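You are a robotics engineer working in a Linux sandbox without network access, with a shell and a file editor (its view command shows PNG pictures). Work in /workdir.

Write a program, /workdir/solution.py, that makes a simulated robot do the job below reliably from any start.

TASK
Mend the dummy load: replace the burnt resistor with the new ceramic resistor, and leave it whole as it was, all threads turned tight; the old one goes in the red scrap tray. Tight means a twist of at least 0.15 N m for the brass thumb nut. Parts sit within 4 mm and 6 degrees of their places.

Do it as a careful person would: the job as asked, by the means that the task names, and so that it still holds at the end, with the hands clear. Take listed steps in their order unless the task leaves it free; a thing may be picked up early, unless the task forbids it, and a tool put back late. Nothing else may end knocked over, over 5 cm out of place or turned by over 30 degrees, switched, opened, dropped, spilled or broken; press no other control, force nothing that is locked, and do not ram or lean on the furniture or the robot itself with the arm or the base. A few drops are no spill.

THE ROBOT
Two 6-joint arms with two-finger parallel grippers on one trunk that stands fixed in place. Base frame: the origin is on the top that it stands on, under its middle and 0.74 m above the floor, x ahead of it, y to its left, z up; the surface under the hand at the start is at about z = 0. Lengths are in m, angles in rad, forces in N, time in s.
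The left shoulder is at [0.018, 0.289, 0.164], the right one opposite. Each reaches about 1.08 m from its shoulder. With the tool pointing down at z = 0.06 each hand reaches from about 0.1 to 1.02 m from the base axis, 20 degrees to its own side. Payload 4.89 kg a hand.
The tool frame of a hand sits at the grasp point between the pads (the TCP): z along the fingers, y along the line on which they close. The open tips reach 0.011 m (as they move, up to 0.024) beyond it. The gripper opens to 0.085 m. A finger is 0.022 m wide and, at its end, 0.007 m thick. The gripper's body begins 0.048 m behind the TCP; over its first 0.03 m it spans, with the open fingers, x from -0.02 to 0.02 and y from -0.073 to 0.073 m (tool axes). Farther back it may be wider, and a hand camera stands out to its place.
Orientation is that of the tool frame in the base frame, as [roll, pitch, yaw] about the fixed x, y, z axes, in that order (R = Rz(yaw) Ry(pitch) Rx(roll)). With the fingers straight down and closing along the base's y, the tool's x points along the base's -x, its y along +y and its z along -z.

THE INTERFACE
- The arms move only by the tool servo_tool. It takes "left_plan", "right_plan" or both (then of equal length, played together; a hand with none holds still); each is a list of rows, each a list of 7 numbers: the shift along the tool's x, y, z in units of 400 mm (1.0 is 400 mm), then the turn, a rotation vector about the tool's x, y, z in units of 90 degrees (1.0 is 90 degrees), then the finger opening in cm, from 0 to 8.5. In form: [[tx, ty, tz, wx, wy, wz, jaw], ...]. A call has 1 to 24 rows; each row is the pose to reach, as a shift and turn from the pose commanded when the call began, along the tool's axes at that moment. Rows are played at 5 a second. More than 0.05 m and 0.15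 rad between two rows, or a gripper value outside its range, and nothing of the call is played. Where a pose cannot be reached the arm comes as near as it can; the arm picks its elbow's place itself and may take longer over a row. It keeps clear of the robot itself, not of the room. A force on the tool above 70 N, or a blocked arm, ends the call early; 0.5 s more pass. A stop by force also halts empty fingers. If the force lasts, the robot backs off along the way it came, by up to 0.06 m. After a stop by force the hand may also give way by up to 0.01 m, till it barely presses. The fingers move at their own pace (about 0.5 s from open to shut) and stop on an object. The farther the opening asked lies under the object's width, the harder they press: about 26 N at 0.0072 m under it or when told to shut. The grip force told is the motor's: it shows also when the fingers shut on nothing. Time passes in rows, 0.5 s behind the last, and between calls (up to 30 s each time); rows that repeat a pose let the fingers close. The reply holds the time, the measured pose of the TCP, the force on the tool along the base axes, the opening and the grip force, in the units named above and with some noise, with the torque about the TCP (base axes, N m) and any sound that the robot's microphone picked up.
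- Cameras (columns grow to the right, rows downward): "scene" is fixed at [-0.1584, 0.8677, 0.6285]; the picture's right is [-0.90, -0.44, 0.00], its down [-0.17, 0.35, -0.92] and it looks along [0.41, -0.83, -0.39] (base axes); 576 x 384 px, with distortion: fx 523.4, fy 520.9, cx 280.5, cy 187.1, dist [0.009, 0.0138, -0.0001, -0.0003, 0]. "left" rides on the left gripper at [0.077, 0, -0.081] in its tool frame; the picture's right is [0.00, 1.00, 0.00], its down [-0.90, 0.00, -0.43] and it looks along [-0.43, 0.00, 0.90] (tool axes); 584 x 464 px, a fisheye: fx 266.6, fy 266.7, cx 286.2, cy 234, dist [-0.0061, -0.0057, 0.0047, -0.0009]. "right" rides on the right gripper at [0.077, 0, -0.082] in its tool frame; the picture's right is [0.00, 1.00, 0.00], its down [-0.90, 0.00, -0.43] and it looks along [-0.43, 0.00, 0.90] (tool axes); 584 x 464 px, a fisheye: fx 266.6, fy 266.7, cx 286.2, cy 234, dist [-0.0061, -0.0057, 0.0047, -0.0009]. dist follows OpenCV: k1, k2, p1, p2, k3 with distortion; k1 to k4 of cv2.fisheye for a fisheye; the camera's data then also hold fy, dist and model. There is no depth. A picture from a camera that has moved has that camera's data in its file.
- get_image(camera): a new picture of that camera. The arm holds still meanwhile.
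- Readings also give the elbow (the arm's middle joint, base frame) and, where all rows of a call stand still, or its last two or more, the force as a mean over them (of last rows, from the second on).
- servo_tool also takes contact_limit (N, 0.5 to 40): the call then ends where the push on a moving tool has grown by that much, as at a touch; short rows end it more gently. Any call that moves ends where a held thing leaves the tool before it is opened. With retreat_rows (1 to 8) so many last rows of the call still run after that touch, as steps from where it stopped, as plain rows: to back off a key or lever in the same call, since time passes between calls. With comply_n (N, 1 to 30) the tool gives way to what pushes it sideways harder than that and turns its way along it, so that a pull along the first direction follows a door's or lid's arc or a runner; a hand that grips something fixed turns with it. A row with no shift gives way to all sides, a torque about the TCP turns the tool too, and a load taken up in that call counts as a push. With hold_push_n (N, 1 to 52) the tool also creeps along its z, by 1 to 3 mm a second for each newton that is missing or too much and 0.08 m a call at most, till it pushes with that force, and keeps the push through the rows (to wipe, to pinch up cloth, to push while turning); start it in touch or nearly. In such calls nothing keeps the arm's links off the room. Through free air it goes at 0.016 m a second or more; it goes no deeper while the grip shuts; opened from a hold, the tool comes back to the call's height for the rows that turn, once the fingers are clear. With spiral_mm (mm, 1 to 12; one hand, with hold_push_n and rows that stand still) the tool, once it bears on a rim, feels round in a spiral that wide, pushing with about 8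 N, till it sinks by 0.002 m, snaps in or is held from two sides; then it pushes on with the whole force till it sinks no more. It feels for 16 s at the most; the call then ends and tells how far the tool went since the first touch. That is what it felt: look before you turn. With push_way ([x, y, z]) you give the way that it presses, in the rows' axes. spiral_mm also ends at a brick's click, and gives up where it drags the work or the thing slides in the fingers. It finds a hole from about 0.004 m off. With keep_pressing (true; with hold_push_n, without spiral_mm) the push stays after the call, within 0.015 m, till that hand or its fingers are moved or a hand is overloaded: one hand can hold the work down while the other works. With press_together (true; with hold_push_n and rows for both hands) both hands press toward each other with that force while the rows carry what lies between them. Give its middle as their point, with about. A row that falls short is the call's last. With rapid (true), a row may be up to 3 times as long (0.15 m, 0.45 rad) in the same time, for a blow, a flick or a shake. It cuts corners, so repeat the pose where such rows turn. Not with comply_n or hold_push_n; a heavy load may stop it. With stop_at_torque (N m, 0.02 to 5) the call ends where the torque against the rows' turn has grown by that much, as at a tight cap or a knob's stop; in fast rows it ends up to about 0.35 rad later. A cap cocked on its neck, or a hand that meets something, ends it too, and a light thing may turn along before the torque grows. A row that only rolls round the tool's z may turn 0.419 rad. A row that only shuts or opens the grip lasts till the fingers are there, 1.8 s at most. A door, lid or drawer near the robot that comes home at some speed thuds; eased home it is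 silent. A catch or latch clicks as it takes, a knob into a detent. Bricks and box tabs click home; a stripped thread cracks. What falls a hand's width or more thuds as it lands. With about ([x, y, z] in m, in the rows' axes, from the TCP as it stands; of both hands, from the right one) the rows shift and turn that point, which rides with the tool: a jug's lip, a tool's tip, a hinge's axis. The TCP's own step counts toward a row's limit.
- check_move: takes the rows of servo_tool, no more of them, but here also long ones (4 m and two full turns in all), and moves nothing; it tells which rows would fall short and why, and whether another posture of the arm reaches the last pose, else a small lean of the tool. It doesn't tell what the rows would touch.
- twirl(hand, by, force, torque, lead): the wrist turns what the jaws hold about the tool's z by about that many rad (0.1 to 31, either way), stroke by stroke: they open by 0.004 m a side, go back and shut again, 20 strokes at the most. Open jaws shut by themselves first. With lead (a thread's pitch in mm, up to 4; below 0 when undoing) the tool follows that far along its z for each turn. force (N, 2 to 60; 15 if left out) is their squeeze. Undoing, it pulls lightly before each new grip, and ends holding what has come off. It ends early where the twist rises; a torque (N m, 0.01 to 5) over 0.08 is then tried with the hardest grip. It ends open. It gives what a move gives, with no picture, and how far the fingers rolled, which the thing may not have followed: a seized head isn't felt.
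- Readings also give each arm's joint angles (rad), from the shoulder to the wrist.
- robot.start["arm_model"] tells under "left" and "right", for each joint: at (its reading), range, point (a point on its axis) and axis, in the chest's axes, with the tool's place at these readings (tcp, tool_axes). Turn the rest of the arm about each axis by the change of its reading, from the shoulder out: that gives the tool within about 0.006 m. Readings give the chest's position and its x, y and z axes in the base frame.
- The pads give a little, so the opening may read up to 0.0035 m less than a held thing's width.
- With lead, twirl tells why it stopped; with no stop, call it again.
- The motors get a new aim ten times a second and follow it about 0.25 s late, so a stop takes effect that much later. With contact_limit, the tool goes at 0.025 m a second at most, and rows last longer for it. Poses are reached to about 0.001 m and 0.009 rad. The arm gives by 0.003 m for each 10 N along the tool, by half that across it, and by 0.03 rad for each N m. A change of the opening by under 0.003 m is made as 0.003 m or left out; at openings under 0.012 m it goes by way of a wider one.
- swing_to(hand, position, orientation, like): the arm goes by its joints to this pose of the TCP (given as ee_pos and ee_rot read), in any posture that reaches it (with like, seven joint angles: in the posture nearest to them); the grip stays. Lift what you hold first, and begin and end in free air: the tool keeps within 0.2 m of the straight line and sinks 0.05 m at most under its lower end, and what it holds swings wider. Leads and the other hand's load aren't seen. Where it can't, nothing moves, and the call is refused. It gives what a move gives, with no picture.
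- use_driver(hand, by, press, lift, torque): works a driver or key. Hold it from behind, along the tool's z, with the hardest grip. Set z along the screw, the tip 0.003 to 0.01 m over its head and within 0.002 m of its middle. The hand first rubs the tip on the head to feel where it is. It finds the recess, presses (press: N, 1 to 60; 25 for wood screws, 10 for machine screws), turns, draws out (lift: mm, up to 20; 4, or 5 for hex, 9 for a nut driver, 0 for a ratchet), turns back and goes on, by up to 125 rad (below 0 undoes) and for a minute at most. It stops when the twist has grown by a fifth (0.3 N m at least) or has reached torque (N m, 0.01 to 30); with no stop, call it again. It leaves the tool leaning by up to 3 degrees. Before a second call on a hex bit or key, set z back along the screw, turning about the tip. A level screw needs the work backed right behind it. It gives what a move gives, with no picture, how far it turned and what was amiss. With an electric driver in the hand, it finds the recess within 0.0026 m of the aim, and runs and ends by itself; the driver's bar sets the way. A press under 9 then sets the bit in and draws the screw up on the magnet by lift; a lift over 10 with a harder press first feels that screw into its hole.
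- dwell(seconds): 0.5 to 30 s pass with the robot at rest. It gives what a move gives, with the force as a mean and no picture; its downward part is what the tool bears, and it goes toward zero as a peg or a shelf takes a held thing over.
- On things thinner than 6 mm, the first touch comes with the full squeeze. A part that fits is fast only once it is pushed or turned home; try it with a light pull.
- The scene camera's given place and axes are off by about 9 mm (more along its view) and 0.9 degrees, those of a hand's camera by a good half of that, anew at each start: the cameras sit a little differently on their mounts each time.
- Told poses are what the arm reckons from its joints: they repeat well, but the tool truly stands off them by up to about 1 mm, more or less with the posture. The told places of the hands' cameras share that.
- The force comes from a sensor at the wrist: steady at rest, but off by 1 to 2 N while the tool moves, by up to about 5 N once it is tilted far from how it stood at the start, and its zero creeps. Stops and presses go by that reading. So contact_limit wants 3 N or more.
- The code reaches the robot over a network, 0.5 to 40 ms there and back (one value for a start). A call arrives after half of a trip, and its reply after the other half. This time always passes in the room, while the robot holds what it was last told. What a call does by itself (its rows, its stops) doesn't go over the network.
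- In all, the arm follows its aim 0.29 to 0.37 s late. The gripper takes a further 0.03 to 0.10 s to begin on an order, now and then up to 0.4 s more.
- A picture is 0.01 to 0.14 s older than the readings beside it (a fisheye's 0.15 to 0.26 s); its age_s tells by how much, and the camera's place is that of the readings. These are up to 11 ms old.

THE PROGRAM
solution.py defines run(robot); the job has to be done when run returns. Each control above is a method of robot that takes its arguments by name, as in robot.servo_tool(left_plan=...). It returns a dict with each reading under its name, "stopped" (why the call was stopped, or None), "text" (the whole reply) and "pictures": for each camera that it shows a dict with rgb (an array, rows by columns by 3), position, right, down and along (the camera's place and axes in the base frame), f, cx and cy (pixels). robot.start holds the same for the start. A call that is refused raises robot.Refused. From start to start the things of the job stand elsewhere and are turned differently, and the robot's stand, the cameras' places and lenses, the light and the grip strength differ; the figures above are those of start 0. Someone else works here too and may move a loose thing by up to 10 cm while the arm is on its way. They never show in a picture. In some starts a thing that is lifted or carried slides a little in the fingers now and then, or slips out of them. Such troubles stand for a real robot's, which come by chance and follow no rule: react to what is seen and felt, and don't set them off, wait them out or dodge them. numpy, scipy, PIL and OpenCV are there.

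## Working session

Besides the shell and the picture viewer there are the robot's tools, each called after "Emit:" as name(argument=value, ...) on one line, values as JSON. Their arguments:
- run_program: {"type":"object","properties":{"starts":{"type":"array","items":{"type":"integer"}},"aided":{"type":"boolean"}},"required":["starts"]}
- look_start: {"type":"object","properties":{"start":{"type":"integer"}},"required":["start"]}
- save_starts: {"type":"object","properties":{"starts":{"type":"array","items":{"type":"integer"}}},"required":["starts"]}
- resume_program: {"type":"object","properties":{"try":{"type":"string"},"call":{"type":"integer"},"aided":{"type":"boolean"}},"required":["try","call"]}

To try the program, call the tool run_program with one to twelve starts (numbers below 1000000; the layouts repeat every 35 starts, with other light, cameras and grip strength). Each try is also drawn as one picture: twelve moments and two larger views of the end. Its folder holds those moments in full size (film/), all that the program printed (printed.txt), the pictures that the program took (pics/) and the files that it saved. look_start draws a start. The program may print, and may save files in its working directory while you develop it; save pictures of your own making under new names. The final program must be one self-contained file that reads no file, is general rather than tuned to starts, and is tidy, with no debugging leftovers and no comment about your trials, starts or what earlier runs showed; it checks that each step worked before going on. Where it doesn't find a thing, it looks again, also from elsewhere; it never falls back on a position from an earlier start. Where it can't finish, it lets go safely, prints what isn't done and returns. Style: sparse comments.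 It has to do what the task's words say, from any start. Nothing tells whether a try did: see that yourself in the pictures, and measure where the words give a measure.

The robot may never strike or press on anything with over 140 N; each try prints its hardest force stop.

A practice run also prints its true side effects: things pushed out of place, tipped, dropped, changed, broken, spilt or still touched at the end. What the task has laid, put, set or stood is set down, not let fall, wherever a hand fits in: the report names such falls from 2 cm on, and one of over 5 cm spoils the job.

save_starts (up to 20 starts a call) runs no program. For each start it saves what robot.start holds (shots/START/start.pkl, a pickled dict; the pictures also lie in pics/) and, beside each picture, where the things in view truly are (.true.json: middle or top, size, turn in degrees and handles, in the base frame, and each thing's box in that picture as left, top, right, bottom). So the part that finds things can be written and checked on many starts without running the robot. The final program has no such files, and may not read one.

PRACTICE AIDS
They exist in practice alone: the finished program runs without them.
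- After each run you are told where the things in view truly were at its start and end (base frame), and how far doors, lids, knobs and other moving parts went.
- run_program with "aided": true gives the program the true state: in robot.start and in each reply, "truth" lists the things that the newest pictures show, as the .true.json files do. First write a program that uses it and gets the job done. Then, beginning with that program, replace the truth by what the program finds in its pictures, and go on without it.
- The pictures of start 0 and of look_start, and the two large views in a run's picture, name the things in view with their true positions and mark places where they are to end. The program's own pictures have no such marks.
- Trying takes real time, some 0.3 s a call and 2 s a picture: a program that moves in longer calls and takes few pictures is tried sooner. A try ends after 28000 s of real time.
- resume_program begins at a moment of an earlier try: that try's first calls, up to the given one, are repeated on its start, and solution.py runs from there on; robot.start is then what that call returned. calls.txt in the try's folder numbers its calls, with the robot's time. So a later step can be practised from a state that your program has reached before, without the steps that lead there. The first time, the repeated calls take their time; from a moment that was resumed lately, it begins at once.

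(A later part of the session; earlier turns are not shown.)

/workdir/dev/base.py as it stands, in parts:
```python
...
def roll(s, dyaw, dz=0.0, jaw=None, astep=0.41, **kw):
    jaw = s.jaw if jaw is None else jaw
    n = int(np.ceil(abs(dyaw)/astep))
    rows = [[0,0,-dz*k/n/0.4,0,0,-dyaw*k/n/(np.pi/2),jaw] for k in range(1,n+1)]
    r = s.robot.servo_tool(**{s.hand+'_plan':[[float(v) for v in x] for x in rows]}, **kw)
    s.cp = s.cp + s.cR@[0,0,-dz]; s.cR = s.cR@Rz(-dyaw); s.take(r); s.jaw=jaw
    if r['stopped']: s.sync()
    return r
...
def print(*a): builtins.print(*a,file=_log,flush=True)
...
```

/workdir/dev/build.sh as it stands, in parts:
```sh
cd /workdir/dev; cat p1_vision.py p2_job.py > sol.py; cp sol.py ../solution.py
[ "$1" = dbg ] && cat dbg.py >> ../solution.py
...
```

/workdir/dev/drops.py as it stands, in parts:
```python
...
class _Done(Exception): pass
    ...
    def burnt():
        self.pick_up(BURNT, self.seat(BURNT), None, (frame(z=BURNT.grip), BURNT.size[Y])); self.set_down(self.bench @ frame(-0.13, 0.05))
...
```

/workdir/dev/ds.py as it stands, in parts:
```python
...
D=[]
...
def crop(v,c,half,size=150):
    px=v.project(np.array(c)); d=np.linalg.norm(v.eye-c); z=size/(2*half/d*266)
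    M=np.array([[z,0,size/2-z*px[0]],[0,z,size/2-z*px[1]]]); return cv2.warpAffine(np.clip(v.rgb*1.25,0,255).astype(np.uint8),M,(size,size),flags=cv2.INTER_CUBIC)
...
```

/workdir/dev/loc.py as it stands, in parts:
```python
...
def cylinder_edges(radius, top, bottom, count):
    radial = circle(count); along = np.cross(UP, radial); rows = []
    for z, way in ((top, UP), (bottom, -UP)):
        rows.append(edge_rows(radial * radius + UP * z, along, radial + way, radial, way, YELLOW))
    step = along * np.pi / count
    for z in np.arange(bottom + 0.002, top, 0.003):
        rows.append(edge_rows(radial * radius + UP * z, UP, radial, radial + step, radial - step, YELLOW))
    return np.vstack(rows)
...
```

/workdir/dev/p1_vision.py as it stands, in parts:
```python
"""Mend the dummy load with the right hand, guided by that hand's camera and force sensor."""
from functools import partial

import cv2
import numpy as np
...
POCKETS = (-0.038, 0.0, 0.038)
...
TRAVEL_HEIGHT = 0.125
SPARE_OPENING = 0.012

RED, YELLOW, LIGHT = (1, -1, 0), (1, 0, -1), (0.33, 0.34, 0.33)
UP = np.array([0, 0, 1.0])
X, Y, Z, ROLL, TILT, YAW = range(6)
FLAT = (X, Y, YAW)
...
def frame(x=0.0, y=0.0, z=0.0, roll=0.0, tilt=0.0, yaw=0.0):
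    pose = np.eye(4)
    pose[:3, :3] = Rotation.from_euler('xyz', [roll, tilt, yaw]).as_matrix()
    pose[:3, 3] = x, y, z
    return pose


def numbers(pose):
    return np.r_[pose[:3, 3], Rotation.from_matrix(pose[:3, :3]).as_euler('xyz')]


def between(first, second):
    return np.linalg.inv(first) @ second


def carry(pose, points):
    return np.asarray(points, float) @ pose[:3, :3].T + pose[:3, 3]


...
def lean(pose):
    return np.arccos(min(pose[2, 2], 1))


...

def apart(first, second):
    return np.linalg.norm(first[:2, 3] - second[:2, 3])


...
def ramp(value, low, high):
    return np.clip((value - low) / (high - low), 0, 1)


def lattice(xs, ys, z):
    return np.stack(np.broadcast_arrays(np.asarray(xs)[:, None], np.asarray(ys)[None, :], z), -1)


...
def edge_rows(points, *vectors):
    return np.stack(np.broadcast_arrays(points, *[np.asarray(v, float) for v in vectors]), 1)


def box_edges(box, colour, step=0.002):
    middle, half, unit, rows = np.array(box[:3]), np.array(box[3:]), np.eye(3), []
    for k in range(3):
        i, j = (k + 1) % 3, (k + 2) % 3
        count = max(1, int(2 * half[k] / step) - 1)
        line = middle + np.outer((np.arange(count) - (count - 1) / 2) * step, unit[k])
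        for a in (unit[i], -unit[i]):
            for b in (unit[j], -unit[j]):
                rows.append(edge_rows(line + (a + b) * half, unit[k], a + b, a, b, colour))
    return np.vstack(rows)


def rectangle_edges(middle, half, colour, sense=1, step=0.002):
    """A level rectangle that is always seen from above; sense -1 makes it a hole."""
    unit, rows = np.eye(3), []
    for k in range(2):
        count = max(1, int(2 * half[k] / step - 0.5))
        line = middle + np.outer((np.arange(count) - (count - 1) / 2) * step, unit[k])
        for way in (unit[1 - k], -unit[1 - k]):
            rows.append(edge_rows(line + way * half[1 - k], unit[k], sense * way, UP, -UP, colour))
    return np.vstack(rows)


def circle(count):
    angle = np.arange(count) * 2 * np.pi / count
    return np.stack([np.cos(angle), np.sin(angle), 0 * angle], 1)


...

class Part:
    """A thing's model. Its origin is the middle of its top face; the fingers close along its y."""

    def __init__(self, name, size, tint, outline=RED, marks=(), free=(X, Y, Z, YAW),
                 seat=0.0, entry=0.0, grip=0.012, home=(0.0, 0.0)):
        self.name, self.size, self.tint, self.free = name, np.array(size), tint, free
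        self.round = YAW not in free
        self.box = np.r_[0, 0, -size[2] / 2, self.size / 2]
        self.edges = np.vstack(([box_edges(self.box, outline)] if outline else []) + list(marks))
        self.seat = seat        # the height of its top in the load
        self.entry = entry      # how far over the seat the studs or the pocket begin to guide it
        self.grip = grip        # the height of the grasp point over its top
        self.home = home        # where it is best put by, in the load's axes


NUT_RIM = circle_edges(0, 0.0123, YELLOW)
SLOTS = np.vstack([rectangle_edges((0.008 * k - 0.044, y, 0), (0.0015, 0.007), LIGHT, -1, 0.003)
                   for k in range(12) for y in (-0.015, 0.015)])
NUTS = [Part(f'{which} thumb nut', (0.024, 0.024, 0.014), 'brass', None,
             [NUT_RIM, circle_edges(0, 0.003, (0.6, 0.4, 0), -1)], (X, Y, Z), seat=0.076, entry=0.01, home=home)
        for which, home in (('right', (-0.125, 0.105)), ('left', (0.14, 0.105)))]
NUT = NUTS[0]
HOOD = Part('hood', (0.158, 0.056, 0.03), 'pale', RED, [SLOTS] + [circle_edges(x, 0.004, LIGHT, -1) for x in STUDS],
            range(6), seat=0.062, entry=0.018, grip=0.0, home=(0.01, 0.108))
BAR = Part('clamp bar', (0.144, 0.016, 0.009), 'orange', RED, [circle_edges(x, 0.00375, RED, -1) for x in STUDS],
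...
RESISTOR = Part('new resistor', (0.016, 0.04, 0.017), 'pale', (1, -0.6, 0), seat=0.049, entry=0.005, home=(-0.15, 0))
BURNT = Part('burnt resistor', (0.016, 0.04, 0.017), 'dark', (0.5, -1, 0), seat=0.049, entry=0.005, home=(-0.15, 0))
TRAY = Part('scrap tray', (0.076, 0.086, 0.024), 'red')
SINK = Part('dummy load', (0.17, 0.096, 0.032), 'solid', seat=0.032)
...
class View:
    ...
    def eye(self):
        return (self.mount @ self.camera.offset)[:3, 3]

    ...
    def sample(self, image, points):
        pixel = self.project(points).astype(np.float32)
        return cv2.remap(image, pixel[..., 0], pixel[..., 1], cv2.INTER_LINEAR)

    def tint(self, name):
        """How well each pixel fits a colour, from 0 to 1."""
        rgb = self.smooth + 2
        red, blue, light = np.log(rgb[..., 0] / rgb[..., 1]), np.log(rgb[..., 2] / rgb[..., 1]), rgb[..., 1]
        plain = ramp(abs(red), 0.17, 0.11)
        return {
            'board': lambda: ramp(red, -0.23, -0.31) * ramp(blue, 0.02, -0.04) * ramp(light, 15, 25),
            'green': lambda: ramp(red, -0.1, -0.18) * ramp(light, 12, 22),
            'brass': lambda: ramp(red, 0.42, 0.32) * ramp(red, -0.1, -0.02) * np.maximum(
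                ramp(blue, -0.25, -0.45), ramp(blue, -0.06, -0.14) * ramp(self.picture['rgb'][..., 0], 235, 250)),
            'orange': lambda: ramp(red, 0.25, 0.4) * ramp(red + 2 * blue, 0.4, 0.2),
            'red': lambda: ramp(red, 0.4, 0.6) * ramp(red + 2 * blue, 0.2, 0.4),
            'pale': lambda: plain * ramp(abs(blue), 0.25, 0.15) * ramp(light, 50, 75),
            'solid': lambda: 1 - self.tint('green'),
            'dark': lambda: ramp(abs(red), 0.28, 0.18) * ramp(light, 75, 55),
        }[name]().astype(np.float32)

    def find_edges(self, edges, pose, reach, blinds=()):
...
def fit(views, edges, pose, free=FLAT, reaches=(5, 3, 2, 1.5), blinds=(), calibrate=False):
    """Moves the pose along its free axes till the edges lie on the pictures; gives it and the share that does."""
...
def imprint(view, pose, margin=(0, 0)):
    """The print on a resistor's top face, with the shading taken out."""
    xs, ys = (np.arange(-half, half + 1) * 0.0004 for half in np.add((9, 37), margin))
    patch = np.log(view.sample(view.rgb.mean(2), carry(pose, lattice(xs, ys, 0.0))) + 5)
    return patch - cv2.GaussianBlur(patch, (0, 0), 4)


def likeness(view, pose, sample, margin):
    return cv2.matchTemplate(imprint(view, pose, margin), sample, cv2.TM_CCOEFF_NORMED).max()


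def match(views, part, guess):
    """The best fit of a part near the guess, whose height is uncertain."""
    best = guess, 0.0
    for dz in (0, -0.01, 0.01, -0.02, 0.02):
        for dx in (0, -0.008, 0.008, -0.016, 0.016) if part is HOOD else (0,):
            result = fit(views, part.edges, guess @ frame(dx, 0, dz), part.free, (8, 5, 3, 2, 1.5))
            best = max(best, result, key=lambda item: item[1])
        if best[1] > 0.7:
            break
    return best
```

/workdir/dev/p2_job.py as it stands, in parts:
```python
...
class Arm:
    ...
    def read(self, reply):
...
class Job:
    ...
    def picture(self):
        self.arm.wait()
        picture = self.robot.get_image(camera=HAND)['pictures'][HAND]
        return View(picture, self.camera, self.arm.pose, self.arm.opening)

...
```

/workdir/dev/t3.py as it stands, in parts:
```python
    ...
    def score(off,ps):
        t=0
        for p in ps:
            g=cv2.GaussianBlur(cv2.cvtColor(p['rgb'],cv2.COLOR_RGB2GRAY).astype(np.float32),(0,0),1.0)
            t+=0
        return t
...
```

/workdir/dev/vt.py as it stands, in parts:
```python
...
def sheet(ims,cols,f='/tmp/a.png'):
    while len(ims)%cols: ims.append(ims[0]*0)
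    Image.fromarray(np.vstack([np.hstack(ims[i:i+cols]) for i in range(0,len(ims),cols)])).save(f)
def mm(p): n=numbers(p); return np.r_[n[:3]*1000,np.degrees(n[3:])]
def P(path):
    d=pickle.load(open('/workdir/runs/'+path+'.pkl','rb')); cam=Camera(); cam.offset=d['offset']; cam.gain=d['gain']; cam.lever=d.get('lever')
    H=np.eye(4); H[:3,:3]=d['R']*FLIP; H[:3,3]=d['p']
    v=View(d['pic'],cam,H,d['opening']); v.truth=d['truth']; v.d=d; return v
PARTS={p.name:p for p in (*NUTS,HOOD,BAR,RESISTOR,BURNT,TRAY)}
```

View /tmp/a.png

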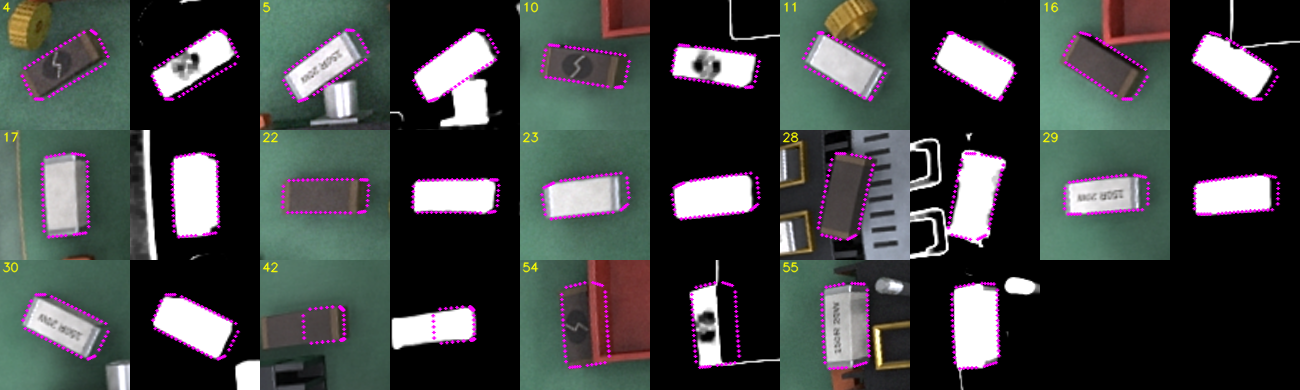

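```bash
cd /workdir/dev; cp p1_vision.py old_p1.py; cp p2_job.py old_p2.py; python - <<'E'
s=open('p1_vision.py').read()
def rep(a,b,n=1):
    global s
    assert s.count(a)>=1,a
    s=s.replace(a,b)
rep("from functools import partial\n","from functools import partial\nfrom itertools import product\n")
rep("""def numbers(pose):""","""def placed(axes, point):
    pose = np.eye(4)
    pose[:3, :3], pose[:3, 3] = axes, point
    return pose


def numbers(pose):""")
rep("""def apart(first, second):""","""def turn_between(first, second):
    return Rotation.from_matrix(between(first, second)[:3, :3]).magnitude()


def unit(vector):
    return vector / np.linalg.norm(vector)


def apart(first, second):""")
rep("""    middle, half, unit, rows = np.array(box[:3]), np.array(box[3:]), np.eye(3), []""","""    middle, half, rows = np.array(box[:3]), np.array(box[3:]), []""")
rep("    unit, rows = np.eye(3), []\n","    rows = []\n")
s=s.replace("unit[","AXES[")
rep("UP = np.array([0, 0, 1.0])\n","AXES = np.eye(3)\nUP = AXES[2]\n")
a=s.index("class Part:"); b=s.index("NUT_RIM =")
s=s[:a]+'''def drum_edges(radius, half, colour):
    radial = circle(24)
    along = np.cross(UP, radial)
    rims = [edge_rows(radial * radius + way * half, along, radial + way, radial, way, colour) for way in (UP, -UP)]
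    sides = [edge_rows(radial * radius + UP * z, UP, radial, radial + along / 7.6, radial - along / 7.6, colour)
             for z in (-0.6 * half, 0, 0.6 * half)]
    return np.vstack(rims + sides)


class Part:
    """A thing's model. Its origin is the middle of its top face; the fingers close along its y."""

    def __init__(self, name, size, tint, outline=RED, marks=(), free=(X, Y, Z, YAW),
                 seat=0.0, entry=0.0, grip=0.012, home=(0.0, 0.0)):
        self.name, self.size, self.tint, self.free = name, np.array(size), tint, free
        self.round = YAW not in free
        self.box = np.r_[0, 0, -size[2] / 2, self.size / 2]
        self.edges = np.vstack(([box_edges(self.box, outline)] if outline else []) + list(marks))
        self.seat = seat        # the height of its top in the load
        self.entry = entry      # how far over the seat the studs or the pocket begin to guide it
        self.grip = grip        # the height of the grasp point over its top
        self.home = home        # where it is best put by, in the load's axes
        if self.round:
            self.middle, self.shape = -UP * NUT_HEAD / 2, drum_edges(size[X] / 2, NUT_HEAD / 2, YELLOW)
            self.hull = np.vstack([self.shape[:, 0] + self.middle, COLLAR - UP * size[Z]])
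        else:
            self.middle, self.shape = self.box[:3], box_edges(np.r_[0, 0, 0, self.size / 2], RED, sum(size) / 28)
            self.hull = np.vstack([self.shape[:, 0], list(product(*zip(-self.box[3:], self.box[3:])))]) + self.middle

    def bottom(self, pose):
        return carry(pose, self.hull)[:, Z].min()

    def centre(self, pose):
        return pose @ frame(*self.middle)

    def twins(self, pose):
        """The poses in which the part has the same outline."""
        steps = 4 if abs(self.size[X] - self.size[Z]) < 0.002 else 2
        return [self.centre(pose) @ frame(tilt=2 * np.pi * k / steps) @ frame(*-self.middle, yaw=yaw)
                for k in range(steps) for yaw in (0, np.pi)]

    def stance(self, up):
        """The pose in which it stands over the origin with that axis up."""
        pose = placed(Rotation.align_vectors([UP], [up])[0].as_matrix(), 0) @ frame(*-self.middle)
        return frame(z=-self.bottom(pose)) @ pose

    def turns_to_right(self, up):
        """How many quarter turns in the fingers it takes to stand it upright."""
        if abs(up[Z]) > 0.7:
            return 0 if up[Z] > 0 else 2
        return 1 if abs(unit(np.cross(UP, up))) @ self.size < WIDEST_HOLD else 2


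NUT_HEAD, COLLAR = 0.01, circle(8) * 0.005
'''+s[b:]
rep("SPARE_OPENING = 0.012\n","SPARE_OPENING = 0.012\nWIDEST_HOLD = 0.07\n")
rep("(0.024, 0.024, 0.014), 'brass'","(0.0245, 0.0245, 0.014), 'brass'")
rep("(('right', (-0.125, 0.105)), ('left', (0.14, 0.105)))","(('right', (-0.064, 0.108)), ('left', (0.064, 0.108)))")
rep("home=(0.01, 0.108))","home=(0.185, 0.0))")
rep("(0.016, 0.04, 0.017), 'dark'","(0.016, 0.04, 0.017), 'brown'")
a=s.index("        plain = ramp("); b=s.index("        }[name]()")
s=s[:a]+'''        return {
            'board': lambda: ramp(red, -0.23, -0.31) * ramp(blue, 0.02, -0.04) * ramp(light, 15, 25),
            'green': lambda: ramp(red, -0.1, -0.18) * ramp(light, 12, 22),
            'brass': lambda: ramp(red, 0.48, 0.38) * ramp(red, -0.08, 0.02) * np.maximum(
                ramp(blue, -0.36, -0.56), ramp(blue, -0.06, -0.14) * ramp(self.picture['rgb'][..., 0], 235, 250)),
            'orange': lambda: ramp(red, 0.25, 0.4) * ramp(red + 2 * blue, 0.4, 0.2),
            'red': lambda: ramp(red, 0.4, 0.6) * ramp(red + 2 * blue, 0.2, 0.4),
            'pale': lambda: ramp(abs(red), 0.17, 0.11) * ramp(abs(blue), 0.25, 0.15) * ramp(light, 42, 66),
            'brown': lambda: (ramp(red - blue, -0.02, 0.06) * ramp(red, -0.12, -0.02) * ramp(red, 0.4, 0.3)
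                              * ramp(blue, -0.36, -0.26) * ramp(light, 100, 80)),
            'solid': lambda: 1 - self.tint('green'),
'''+s[b:]
a=s.index("def match(")
s=s[:a]+'''def outline_contrast(views, masks, part, axes, middles, depth):
    """For many poses at once: how well the part's outline has its colour just inside and none just outside."""
    rows, total = part.shape, 0
    for view, mask in zip(views, masks):
        eyes = np.einsum('nji,nj->ni', axes, view.eye - middles)
        facing = np.einsum('mkj,nj->nmk', rows[:, 3:5], eyes) > np.einsum('mkj,mj->mk', rows[:, 3:5], rows[:, 0])
        length = np.sqrt(1.001 - (eyes @ rows[:, 1].T) ** 2 / (eyes ** 2).sum(1)[:, None])
        weight = length * (facing[..., 0] != facing[..., 1])
        inner, outer = (view.sample(mask, (rows[:, 0] + way * rows[:, 2]) @ axes.transpose(0, 2, 1) + middles[:, None])
                        for way in (-depth, depth))
        total = total + (inner * (1.5 - outer) * weight).sum(1) / (weight.sum(1) + 1e-6) - 0.5
    return total / len(views)


def gaps_to(things, points):
    """How far each point is from the nearest thing; a thing is a pose and a box in its axes."""
    return np.min([(abs(carry(np.linalg.inv(pose), points) - box[:3]) - box[3:]).max(-1) for pose, box in things], 0)


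def locate(views, part, guess, board, things):
    """Searches round the guess for the part in any posture, favouring flat ones; gives its pose and a score."""
    rng, count = np.random.default_rng(0), 800
    masks = [cv2.morphologyEx(view.tint(part.tint), cv2.MORPH_CLOSE, np.ones((5, 5))) for view in views]
    cells = np.vstack([lattice(*(np.arange(-0.04, 0.04, 0.002) + middle for middle in guess[:2, 3]), board + z)
                       for z in np.arange(-0.006, 0.09, 0.002)])
    filled = np.mean([view.sample(cv2.GaussianBlur(mask, (0, 0), 300 * part.size.min()), cells)
                      for view, mask in zip(views, masks)], 0).astype(float)
    chance = (filled ** 8 * (gaps_to(things, cells) > 0) + 1e-12).ravel()
    middles = cells.reshape(-1, 3)[rng.choice(len(chance), count, p=chance / chance.sum())]
    flat = np.arange(count) % 2 == 0
    axes = (Rotation.from_rotvec(np.outer(rng.uniform(0, 7, count), UP))
            * Rotation.create_group('O')[rng.integers(0, 24, count)]).as_matrix()
    levers = np.hypot(np.roll(part.size, 1), np.roll(part.size, 2)) / 2

    def merit(axes, middles):
        gap = middles[:, Z] + (axes[:, Z] @ part.shape[:, 0].T).min(1) - board
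        unlikely = 0.05 * ramp(abs(gap), 0.003, 0.008) + ramp(gap, -0.012, -0.03) + (gaps_to(things, middles) < 0)
        return outline_contrast(views, soft, part, axes, middles, depth) + 0.08 * flat - unlikely

    for count, depth, rounds in ((100, 0.004, 25), (40, 0.0025, 40), (12, 0.0015, 60), (4, 0.001, 80)):
        soft = [cv2.GaussianBlur(mask, (0, 0), 700 * depth) for mask in masks]
        scores = merit(axes, middles)
        order = np.argsort(-scores)
        order = np.r_[order[flat[order]][:count], order[~flat[order]][:count]]
        axes, middles, scores, flat = axes[order], middles[order], scores[order], flat[order]
        for _ in range(rounds):
            shape = (len(order), 6)
            change = rng.normal(size=shape) * (rng.random(shape) < 0.5) * rng.uniform(0, 1.5 * depth, (len(order), 1))
            turn = change[:, 3:] / levers * np.where(flat[:, None], axes[:, Z].round(), 1)
            trial = axes @ Rotation.from_rotvec(turn).as_matrix(), middles + change[:, :3] * [1, 1, 2]
            merits = merit(*trial)
            better = merits > scores
            axes[better], middles[better], scores[better] = trial[0][better], trial[1][better], merits[better]
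    best = scores.argmax()
    return placed(axes[best], middles[best]) @ frame(*-part.middle), scores[best]


def evidence(views, part, pose, board, label):
    """How much speaks for the part's top face being where this pose has it, from 0 to 1."""
    facing = [view for view in views if unit(view.eye - pose[:3, 3]) @ pose[:3, 2] > 0.3]
    if part.round and abs(pose[Z, Z]) < 0.8:
        collar = carry(pose, 0.7 * COLLAR - UP * (NUT_HEAD + 0.003))[None]
        return np.mean([view.sample(view.tint(part.tint), collar) for view in views])
    if not facing or part in (HOOD, NUT) and pose[Z, Z] < 0.6:
        return 0.45
    if part is RESISTOR:
        return max(likeness(view, pose, label, (6, 8)) for view in facing)
    if part is HOOD:
        return max(fit(facing, SLOTS, pose @ frame(x), range(6))[1] for x in (0, -0.004))
    if part.round:
        return float(abs(fit(facing, NUT_RIM, pose, part.free)[0][Z, 3] - board - NUT_HEAD) > 0.002)
    return 0.5 + 0.5 * pose[Z, Z]
'''
rep("    if not facing or part in (HOOD, NUT) and pose[Z, Z] < 0.6:","    if not facing or part is HOOD and pose[Z, Z] < 0.6:")
open('p1_vision.py','w').write(s)
E
cat > loc2.py <<'E'
from ds import *
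def job(i):
    d = D[i]; part = PARTS[d['name']]; o = d['o']
    views = [P(p) for p in d['pics']]
    if len(views) < 3: return None
    rng = np.random.default_rng(i); t = time.time()
    L = views[0].d['load']; board=L[2,3]
    things = [(L @ frame(x, 0, 0.049), RESISTOR.box) for x in POCKETS]+[(L@frame(z=.032),SINK.box)]
    pose, s = locate(views, part, frame(*np.array(o['centre']) + rng.normal(size=3) * 0.007), board, things)
    label=None
    if part is RESISTOR:
        v=P(d['run']+'/p%03d'%(int(d['pics'][0][-3:])-5))
        for k in range(5,14):
            v=P(d['run']+'/p%03d'%(int(d['pics'][0][-3:])-k))
            if apart(frame(*v.eye),L)<0.01: break
        label=max((imprint(v,v.d['load']@frame(x,0,.049)) for x in POCKETS),key=np.std)
    tw=part.twins(pose); ev=[evidence(views,part,q,board,label) for q in tw]; pose=tw[int(np.argmax(ev))]
    c = carry(pose, part.box[:3])
    return pose, s, f"{i} {d['name'][:9]} s={s:.2f} err {((c - o['centre']) * 1000).round(1)} tilt {np.degrees(lean(pose)):.0f}/{o['tilt']} ev {np.array(ev)} {time.time() - t:.1f}s"
if __name__ == '__main__':
    import sys, multiprocessing
    cv2.setNumThreads(1)
    idx = [i for i, d in enumerate(D) if re.search(sys.argv[1], d['name'])]
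    idx.sort(key=lambda i:D[i]['name'].split()[-1][:3]+(D[i]['name'] if 'res' in D[i]['name'] else ''))
    with multiprocessing.Pool(2) as pool:
        for i, r in zip(idx, pool.map(job, idx)):
            if r: print(r[2])
E
OMP_NUM_THREADS=1 python loc2.py . 2>&1 | sed 's/  */ /g'
```

```text
/workdir/dev/p1_vision.py:74: RuntimeWarning: invalid value encountered in arccos
 return np.arccos(min(pose[2, 2], 1))
3 clamp bar s=0.69 err [-0.6 -1.3 2.9] tilt 45/0 ev [0.86 0.86 0.45 0.45] 1.5s
9 clamp bar s=0.78 err [-0.6 -0.1 0.6] tilt 0/180 ev [1. 1. 0.45 0.45] 1.4s
15 clamp bar s=0.84 err [-0.1 0.3 -1.1] tilt 0/0 ev [0.45 0.45 1. 1. ] 1.2s
21 clamp bar s=0.85 err [-0.6 0.7 -0.3] tilt 0/0 ev [0.45 0.45 1. 1. ] 1.1s
27 clamp bar s=0.80 err [ 0.5 1. -0.1] tilt 90/90 ev [0.5 0.5 0.5 0.5] 1.3s
37 clamp bar s=0.72 err [-0.2 -0.8 -0.4] tilt 0/180 ev [1. 1. 0.45 0.45] 1.4s
41 clamp bar s=0.78 err [-0.1 0.2 0. ] tilt 0/180 ev [1. 1. 0.45 0.45] 1.3s
46 clamp bar s=0.69 err [0.4 0. 1.5] tilt 41/0 ev [0.88 0.88 0.45 0.45] 1.2s
53 clamp bar s=0.74 err [-0.9 -3.8 3.9] tilt 52/0 ev [0.81 0.81 0.45 0.45] 1.2s
59 clamp bar s=0.66 err [0.6 0.7 1.3] tilt 41/156 ev [0.88 0.88 0.45 0.45] 1.3s
2 hood s=0.50 err [-0.3 -0.9 -2.5] tilt nan/162 ev [0.45 0.45 0.11 0.1 ] 1.9s
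8 hood s=0.32 err [-0.4 0.7 -2.8] tilt 180/180 ev [0.45 0.45 0.06 0.06] 1.8s
14 hood s=0.40 err [-0.7 0.2 -2.5] tilt nan/180 ev [0.45 0.45 0.06 0.05] 1.9s
20 hood s=0.44 err [-0.2 1. -2.5] tilt nan/180 ev [0.45 0.45 0.06 0.06] 1.8s
26 hood s=0.81 err [ 0.8 0.7 -0.1] tilt 0/0 ev [1. 1. 0.45 0.45] 1.6s
33 hood s=0.50 err [ 1.3 -9.1 -1. ] tilt 30/30 ev [0.92 0.92 0.45 0.45] 1.7s
36 hood s=0.32 err [-0.8 0.3 -2.9] tilt 180/180 ev [0.45 0.45 0.03 0.03] 1.8s
40 hood s=0.31 err [-0.4 0.8 -2.8] tilt 180/180 ev [0.45 0.45 0.06 0.06] 1.8s
45 hood s=0.33 err [-0.3 0.5 -3.4] tilt 180/161 ev [0.07 0.07 0.45 0.45] 2.0s
49 hood s=0.44 err [ 0.1 -0. 1.6] tilt 0/26 ev [0.45 0.45 0.97 0.97] 1.9s
52 hood s=0.77 err [-0.4 -0.6 -1.1] tilt 0/0 ev [0.45 0.45 0.98 0.98] 1.8s
58 hood s=0.75 err [ 0.9 0.4 -0.8] tilt 0/0 ev [0.45 0.45 1. 1. ] 2.0s
0 right thu s=0.69 err [ 0.2 -0.1 2. ] tilt 90/90 ev [0.46 0.46 1. 1. ] 1.7s
1 left thum s=0.67 err [-0.2 -0.1 1.6] tilt 90/90 ev [0.99 0.99 0.26 0.26] 1.5s
6 right thu s=0.63 err [-1.3 0.2 1.4] tilt 98/90 ev [0.96 0.96 0.29 0.29] 1.7s
12 right thu s=0.64 err [-0.5 -0.3 1.5] tilt 90/90 ev [0.67 0.67 1. 1. ] 1.7s
13 left thum s=0.83 err [-0.1 -0.8 2.9] tilt 30/0 ev [1. 1. 0.45 0.45] 1.7s
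18 right thu s=0.87 err [0.9 0. 3.2] tilt 25/0 ev [0.45 0.45 1. 1. ] 1.7s
19 left thum s=0.88 err [0.8 0.5 6.1] tilt 155/0 ev [0.45 0.45 0. 0. ] 1.7s
24 right thu s=0.85 err [1. 0.2 2. ] tilt 0/0 ev [0.45 0.45 1. 1. ] 1.6s
25 left thum s=0.85 err [-0.1 -0.7 2.6] tilt 28/0 ev [0.45 0.45 1. 1. ] 1.5s
31 right thu s=0.79 err [0.1 0. 2.6] tilt 27/0 ev [0.45 0.45 1. 1. ] 1.5s
32 left thum s=0.53 err [37.9 15.1 -2.6] tilt 83/90 ev [0.04 0.04 0. 0. ] 1.6s
34 right thu s=0.88 err [-1.3 -0.2 3.7] tilt 27/0 ev [1. 1. 0.45 0.45] 1.8s
35 left thum s=0.67 err [-0.5 -0.8 2.2] tilt 90/90 ev [0.41 0.41 0.91 0.91] 1.6s
38 right thu s=0.43 err [-3.9 1.6 -3.4] tilt 90/128 ev [1. 1. 0.56 0.56] 1.5s
43 right thu s=0.78 err [0.3 0.6 3.2] tilt 153/180 ev [0. 0. 0.45 0.45] 1.7s
44 left thum s=0.73 err [-0.2 -0.1 2.7] tilt 90/90 ev [0.46 0.46 0.98 0.98] 1.7s
47 right thu s=0.72 err [-0. -0.7 2.4] tilt 180/180 ev [0.45 0.45 0. 0. ] 1.5s
48 left thum s=0.87 err [-0.5 1. 6.8] tilt 155/0 ev [0. 0. 0.45 0.45] 1.7s
50 right thu s=0.64 err [-1.3 -0.2 0. ] tilt 31/35 ev [1. 1. 0.45 0.45] 1.7s
51 left thum s=0.85 err [-1.3 -0.5 3.5] tilt 25/0 ev [1. 1. 0.45 0.45] 1.6s
56 right thu s=0.84 err [0.1 0.4 3.4] tilt 27/0 ev [1. 1. 0.45 0.45] 1.7s
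57 left thum s=0.56 err [0.6 0.1 0.3] tilt 90/90 ev [0.89 0.89 0.24 0.24] 1.7s
4 burnt res s=0.55 err [ 0. -0.4 -1.8] tilt 0/0 ev [0.45 0.45 0.45 0.45 1. 1. 0.45 0.45] 1.4s
10 burnt res s=0.60 err [-0.5 0.1 -1.6] tilt 0/0 ev [0.45 0.45 0.45 0.45 1. 1. 0.45 0.45] 1.2s
16 burnt res s=0.55 err [-0.6 -0.3 0.3] tilt 0/90 ev [0.45 0.45 0.45 0.45 1. 1. 0.45 0.45] 1.2s
22 burnt res s=0.70 err [ 0.2 0.7 -0.4] tilt 0/90 ev [1. 1. 0.45 0.45 0.45 0.45 0.45 0.45] 1.2s
28 burnt res s=0.61 err [2. 1.1 0.3] tilt 0/177 ev [1. 1. 0.5 0.5 0.45 0.45 0.5 0.5 ] 1.3s
42 burnt res s=0.57 err [ 0.5 0.7 -1.3] tilt 0/180 ev [1. 1. 0.45 0.45 0.45 0.45 0.45 0.45] 1.3s
54 burnt res s=0.58 err [-1.7 -0.9 0.2] tilt 0/0 ev [0.45 0.45 0.5 0.5 1. 1. 0.5 0.5 ] 1.3s
5 new resis s=0.64 err [-0.4 -0.5 1.1] tilt 90/0 ev [0.22 0.2 0.45 0.45 0.45 0.45 0.45 0.45] 1.3s
11 new resis s=0.69 err [-1.3 0.5 2.3] tilt 90/90 ev [0.45 0.45 0.06 0.08 0.45 0.45 0.45 0.45] 1.3s
17 new resis s=0.75 err [-0.6 0.5 0.9] tilt 180/90 ev [0.44 0.32 0.45 0.45 0.45 0.41 0.16 0.15] 1.4s
23 new resis s=0.73 err [-0.2 0.6 1.6] tilt 90/90 ev [0.45 0.45 0.15 0.09 0.45 0.45 0.45 0.45] 1.4s
29 new resis s=0.70 err [0.9 0.5 0.3] tilt 90/0 ev [0.45 0.45 0.21 0.22 0.45 0.45 0.45 0.45] 1.4s
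30 new resis s=0.80 err [0.3 0.9 0.9] tilt 90/0 ev [0.19 0.23 0.45 0.45 0.45 0.45 0.45 0.45] 1.3s
55 new resis s=0.66 err [-0.8 -0. 1.2] tilt 172/5 ev [0.45 0.45 0.18 0.17 0.2 0.18 0.06 0.1 ] 1.6s
```

```bash
cd /workdir/dev; python - <<'E'
s=open('p1_vision.py').read()
def rep(a,b):
    global s
    assert s.count(a)==1,a
    s=s.replace(a,b)
rep("np.arccos(min(pose[2, 2], 1))","np.arccos(np.clip(pose[2, 2], -1, 1))")
rep(" + 0.08 * flat - unlikely"," - unlikely")
rep("""        order = np.r_[order[flat[order]][:count], order[~flat[order]][:count]]
        axes, middles, scores, flat = axes[order], middles[order], scores[order], flat[order]
""","""        kept = order[flat[order]][:count]
        order = np.r_[kept, order[:count]]
        axes, middles, scores, flat = axes[order], middles[order], scores[order], np.arange(len(order)) < len(kept)
""")
rep("    flat = np.arange(count) % 2 == 0\n","    flat = np.ones(count, bool)\n")
rep("best = scores.argmax()\n    return placed","best = (scores + 0.2 * flat).argmax()\n    return placed")
rep("drum_edges(size[X] / 2, NUT_HEAD / 2, YELLOW)","drum_edges(size[X] / 2 + 0.0004, NUT_HEAD / 2, YELLOW)")
open('p1_vision.py','w').write(s)
s=open('loc2.py').read()
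a=s.index("        v=P(d['run']"); b=s.index("        label=max")
s=s[:a]+"        k=int(re.search(r'STEP burnt.*pic=(\\d+)',open('/workdir/runs/'+d['run']+'/log.txt').read())[1]); v=P(d['run']+'/p%03d'%k)\n"+s[b:]
open('loc2.py','w').write(s)
E
OMP_NUM_THREADS=1 python loc2.py . 2>&1 | sed 's/  */ /g; s/0\.45/-/g; s/ [12]\..s$//'; python - <<'E'
from ds import *
ims=[]
for p in D[32]['pics']:
    v=P(p); ims.append(crop(v,D[32]['o']['centre'],.07,200)); v.rgb=v.tint('brass')[...,None].repeat(3,2)*200; ims.append(crop(v,D[32]['o']['centre'],.07,200))
sheet(ims,4)
E
```

```text
3 clamp bar s=0.61 err [-0.8 -0.6 0.8] tilt 0/0 ev [- - 1. 1. ]
9 clamp bar s=0.70 err [-0.6 -0.2 0.5] tilt 0/180 ev [1. 1. - -]
15 clamp bar s=0.76 err [-0. 0.3 -1. ] tilt 0/0 ev [1. 1. - -]
21 clamp bar s=0.77 err [-0.6 0.7 -0.4] tilt 0/0 ev [- - 1. 1. ]
27 clamp bar s=0.72 err [ 0.5 1. -0.1] tilt 90/90 ev [0.5 0.5 0.5 0.5]
37 clamp bar s=0.64 err [-0.3 -0.8 -0.4] tilt 0/180 ev [1. 1. - -]
41 clamp bar s=0.70 err [-0.1 0.4 0.1] tilt 0/180 ev [1. 1. - -]
46 clamp bar s=0.50 err [-0.8 0.9 -0.6] tilt 0/0 ev [1. 1. - -]
53 clamp bar s=0.63 err [-1.5 -3.3 1.1] tilt 0/0 ev [1. 1. - -]
59 clamp bar s=0.50 err [-0.5 1.8 -0.4] tilt 0/156 ev [- - 1. 1. ]
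2 hood s=0.42 err [-0.3 -0.7 -2.7] tilt 180/162 ev [- - 0.11 0.11]
8 hood s=0.24 err [-0.4 0.9 -2.8] tilt 180/180 ev [0.06 0.06 - -]
14 hood s=0.32 err [-0.6 0.1 -2.7] tilt 180/180 ev [- - 0.06 0.05]
20 hood s=0.36 err [-0.2 0.9 -2.6] tilt 180/180 ev [0.06 0.06 - -]
26 hood s=0.73 err [ 0.8 0.7 -0.2] tilt 0/0 ev [- - 1. 1. ]
33 hood s=0.72 err [ 1.1 -0.4 -0.9] tilt 30/30 ev [1. 1. - -]
36 hood s=0.24 err [-0.8 0.3 -3. ] tilt 180/180 ev [- - 0.03 0.03]
40 hood s=0.23 err [-0.4 0.9 -2.7] tilt 180/180 ev [0.05 0.06 - -]
45 hood s=0.25 err [-0.2 0.2 -3.5] tilt 180/161 ev [0.07 0.07 - -]
49 hood s=0.75 err [ 0.2 0.5 -1.1] tilt 27/26 ev [- - 0.97 0.97]
52 hood s=0.69 err [-0.3 -0.6 -1.2] tilt 0/0 ev [- - 0.98 0.98]
58 hood s=0.67 err [ 0.8 0.4 -0.8] tilt 0/0 ev [- - 1. 1. ]
0 right thu s=0.58 err [ 0.3 -0.3 1.4] tilt 90/90 ev [1. 1. 0.48 0.48]
1 left thum s=0.57 err [-0.1 -0.1 1.2] tilt 90/90 ev [0.26 0.26 0.99 0.99]
6 right thu s=0.47 err [-1.2 -0.1 1. ] tilt 90/90 ev [0.21 0.21 0.99 0.99]
12 right thu s=0.56 err [-0.5 -0.4 0.8] tilt 90/90 ev [0.69 0.69 1. 1. ]
13 left thum s=0.66 err [0. 0.1 1.2] tilt 0/0 ev [- - 1. 1. ]
18 right thu s=0.69 err [0.1 0.3 1.7] tilt 0/0 ev [1. 1. - -]
19 left thum s=0.72 err [0.1 0.9 1.1] tilt 0/0 ev [1. 1. - -]
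24 right thu s=0.66 err [1. 0.3 1.1] tilt 0/0 ev [1. 1. - -]
25 left thum s=0.74 err [0. 0.2 1.4] tilt 0/0 ev [1. 1. - -]
31 right thu s=0.62 err [0.8 0.1 0.8] tilt 0/0 ev [1. 1. - -]
32 left thum s=0.41 err [2.4 0.4 2.4] tilt 90/90 ev [1. 1. 0.39 0.39]
34 right thu s=0.68 err [-0.3 0.2 1.8] tilt 0/0 ev [- - 1. 1. ]
35 left thum s=0.51 err [-0.5 -0.7 1.4] tilt 90/90 ev [0.89 0.89 0.39 0.39]
38 right thu s=0.36 err [-1.4 1. -1. ] tilt 90/128 ev [0.39 0.39 1. 1. ]
43 right thu s=0.60 err [-0.2 0.3 1.9] tilt 180/180 ev [- - 0. 0. ]
44 left thum s=0.61 err [-0.3 -0.1 1.9] tilt 90/90 ev [0.46 0.46 0.97 0.97]
47 right thu s=0.59 err [-0.1 -0.8 2.3] tilt 180/180 ev [- - 0. 0. ]
48 left thum s=0.74 err [0.3 0.5 1.9] tilt 0/0 ev [1. 1. - -]
50 right thu s=0.50 err [-1.9 -1.2 -0.8] tilt 0/35 ev [- - 1. 1. ]
51 left thum s=0.66 err [-0.3 -0.8 1.4] tilt 0/0 ev [- - 1. 1. ]
56 right thu s=0.60 err [ 0.9 0.5 -0.1] tilt 0/0 ev [1. 1. - -]
57 left thum s=- err [0.5 0.2 0.1] tilt 90/90 ev [0.25 0.25 0.88 0.88]
4 burnt res s=0.47 err [ 0.1 -0.3 -2. ] tilt 0/0 ev [- - - - 1. 1. - -]
10 burnt res s=0.52 err [-0.5 0.1 -1.4] tilt 0/0 ev [1. 1. - - - - - -]
16 burnt res s=0.47 err [-0.6 -0.2 0.6] tilt 0/90 ev [- - - - 1. 1. - -]
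22 burnt res s=0.62 err [ 0.3 0.7 -0.3] tilt 0/90 ev [- - - - 1. 1. - -]
28 burnt res s=0.53 err [2. 1. 0.6] tilt 0/177 ev [1. 1. 0.5 0.5 - - 0.5 0.5 ]
42 burnt res s=0.49 err [ 0.5 0.7 -1.5] tilt 0/180 ev [- - - - 1. 1. - -]
54 burnt res s=0.50 err [-1.5 -0.9 0.2] tilt 0/0 ev [- - 0.5 0.5 1. 1. 0.5 0.5 ]
5 new resis s=0.56 err [-0.3 -0.4 1.1] tilt 90/0 ev [0.22 0.19 - - - - - -]
11 new resis s=0.61 err [-1.2 0.6 2.1] tilt 90/90 ev [- - 0.08 0.06 - - - -]
17 new resis s=0.67 err [-0.6 0.5 1. ] tilt 180/90 ev [0.43 - - - 0.32 - 0.15 0.16]
23 new resis s=0.65 err [-0.3 0.5 1.7] tilt 90/90 ev [- - 0.09 0.16 - - - -]
29 new resis s=0.62 err [0.9 0.5 0.4] tilt 90/0 ev [- - 0.21 0.22 - - - -]
30 new resis s=0.72 err [0.4 0.8 1. ] tilt 180/0 ev [- - - - 0.23 0.21 - -]
55 new resis s=0.57 err [-0.3 0.1 0.8] tilt 180/5 ev [0.16 0.17 - - 0.09 0.06 0.18 0.2 ]
```

View /tmp/a.png

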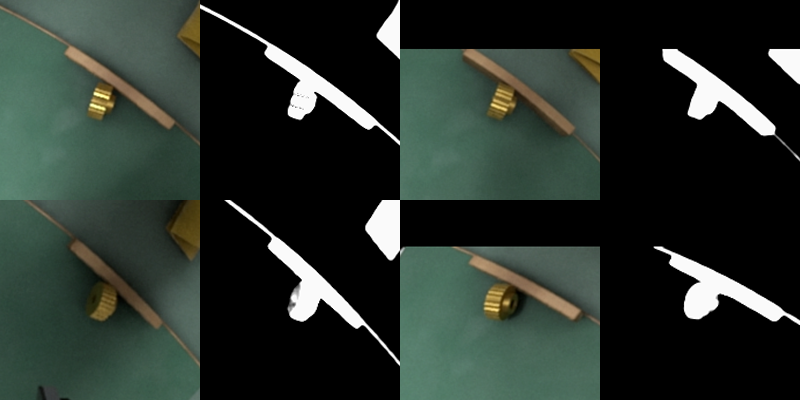

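```bash
cd /workdir/dev; sed -i "s/ramp(self.picture\['rgb'\]\[..., 0\], 235, 250))/ramp(self.smooth[..., 0] \/ self.camera.gain[0], 230, 248))/; s/drum_edges(size\[X\] \/ 2 + 0.0004/drum_edges(size[X] \/ 2/" p1_vision.py; python - <<'E'
from ds import *
ims=[]
def show(a): return cv2.resize(np.clip(128+a*400,0,255).astype(np.uint8),(330,100))[...,None].repeat(3,2)
for i in (5,29,30,17):
    d=D[i]; k=int(re.search(r'STEP burnt.*pic=(\d+)',open('/workdir/runs/'+d['run']+'/log.txt').read())[1]); v=P(d['run']+'/p%03d'%k)
    print(k,v.eye,mm(v.d['load']))
    ims+= [show(imprint(v,v.d['load']@frame(x,0,.049))) for x in POCKETS]
    o=d['o']; ims.append(show(imprint(P(d['pics'][0]),frame(*o['centre'],yaw=np.radians(o['yaw']))@frame(z=.0085),(6,8))))
sheet(ims,4)
E
```

```text
36 [0.38 0.12 0.23] [379.78 129.11   9.92   0.     0.    89.83]
36 [0.33 0.03 0.22] [329.74  30.1    9.98   0.     0.    89.72]
36 [0.33 0.03 0.22] [329.74  30.1    9.98   0.     0.    89.72]
36 [0.33 0.08 0.22] [329.89  79.44   9.78   0.     0.    90.23]
```

View /tmp/a.png

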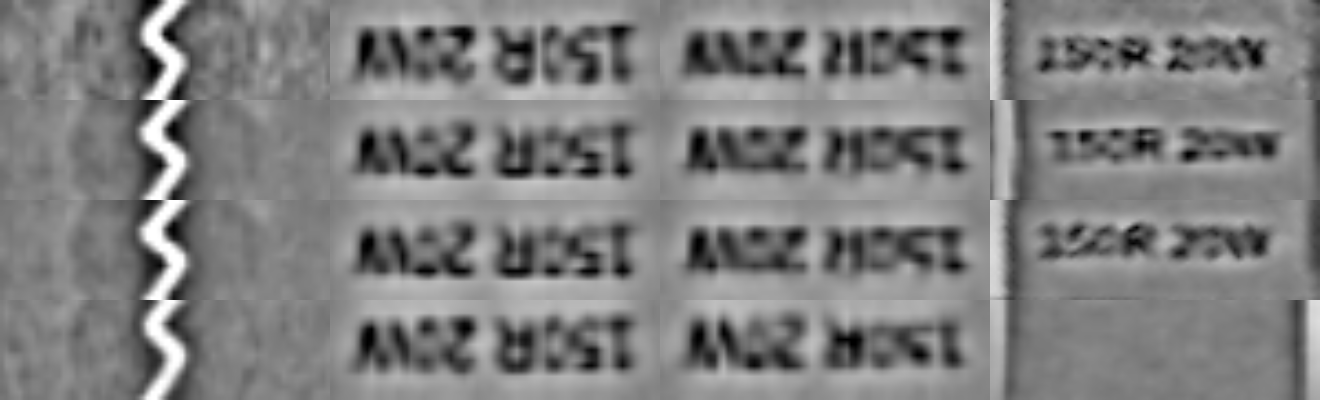

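```bash
cd /workdir/dev; sed -i 's/label=max((imprint(v,v.d\[.load.\]@frame(x,0,.049)) for x in POCKETS),key=np.std)/label=sorted((imprint(v,v.d["load"]@frame(x,0,.049)) for x in POCKETS),key=np.max)[1]/' loc2.py; OMP_NUM_THREADS=1 python loc2.py 'nut|new' 2>&1 | sed 's/  */ /g; s/0\.45/-/g; s/ [12]\..s$//'
```

```text
0 right thu s=0.57 err [ 0.4 -0.3 0.9] tilt 90/90 ev [0.98 0.98 - -]
1 left thum s=0.56 err [-0. 0. 0.4] tilt 90/90 ev [0.96 0.96 0.25 0.25]
6 right thu s=0.42 err [-1. -0.1 0.3] tilt 90/90 ev [0.14 0.14 0.8 0.8 ]
12 right thu s=0.60 err [ 0. -0.5 -0.3] tilt 90/90 ev [0.37 0.37 0.94 0.94]
13 left thum s=0.63 err [0.1 0.3 0.7] tilt 0/0 ev [1. 1. - -]
18 right thu s=0.65 err [0.2 0.2 0.7] tilt 0/0 ev [- - 1. 1. ]
19 left thum s=0.67 err [0.3 0.9 0.2] tilt 0/0 ev [- - 1. 1. ]
24 right thu s=0.65 err [1.2 0.2 0.2] tilt 0/0 ev [1. 1. - -]
25 left thum s=0.66 err [ 0.2 0.2 -0.1] tilt 0/0 ev [1. 1. - -]
31 right thu s=0.56 err [ 1.1 -0. -0.5] tilt 0/0 ev [- - 1. 1. ]
32 left thum s=0.54 err [3.2 0.4 1.5] tilt 90/90 ev [0.41 0.41 0.94 0.94]
34 right thu s=0.62 err [-0.2 0.2 0.4] tilt 0/0 ev [- - 1. 1. ]
35 left thum s=0.47 err [-0.2 -0.8 0.4] tilt 90/90 ev [0.24 0.24 0.83 0.83]
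38 right thu s=0.39 err [-0.9 1.5 -1.7] tilt 90/128 ev [0.93 0.93 0.52 0.52]
43 right thu s=0.59 err [-0.3 0.3 0.8] tilt 180/180 ev [- - 0. 0. ]
44 left thum s=0.61 err [-0.1 -0.1 1.7] tilt 90/90 ev [- - 0.95 0.95]
47 right thu s=0.60 err [ 0.1 -0.9 0.9] tilt 180/180 ev [- - 0. 0. ]
48 left thum s=0.71 err [0.3 0.5 1.2] tilt 0/0 ev [1. 1. - -]
50 right thu s=0.48 err [-1.3 -1.1 -2.3] tilt 0/35 ev [- - 1. 1. ]
51 left thum s=0.61 err [-0.2 -0.8 0.3] tilt 0/0 ev [- - 1. 1. ]
56 right thu s=0.61 err [1. 0.4 0.1] tilt 0/0 ev [1. 1. - -]
57 left thum s=- err [ 0.6 0.2 -0.3] tilt 90/90 ev [0.15 0.15 0.85 0.85]
5 new resis s=0.56 err [-0.3 -0.4 1.1] tilt 0/0 ev [0.54 0.87 - - - - - -]
11 new resis s=0.61 err [-1.2 0.6 2.1] tilt 90/90 ev [- - 0.19 0.18 - - - -]
17 new resis s=0.67 err [-0.6 0.5 1. ] tilt 90/90 ev [0.41 0.48 - - 0.32 0.44 0.15 0.17]
23 new resis s=0.65 err [-0.3 0.5 1.7] tilt 90/90 ev [- - 0.12 0.18 - - - -]
29 new resis s=0.62 err [0.9 0.5 0.4] tilt 0/0 ev [- - 0.86 0.56 - - - -]
30 new resis s=0.72 err [0.4 0.8 1. ] tilt 0/0 ev [- - - - 0.59 0.88 - -]
55 new resis s=0.57 err [-0.3 0.1 0.8] tilt 0/5 ev [0.18 0.26 - - 0.1 0.1 0.89 0.5 ]
```

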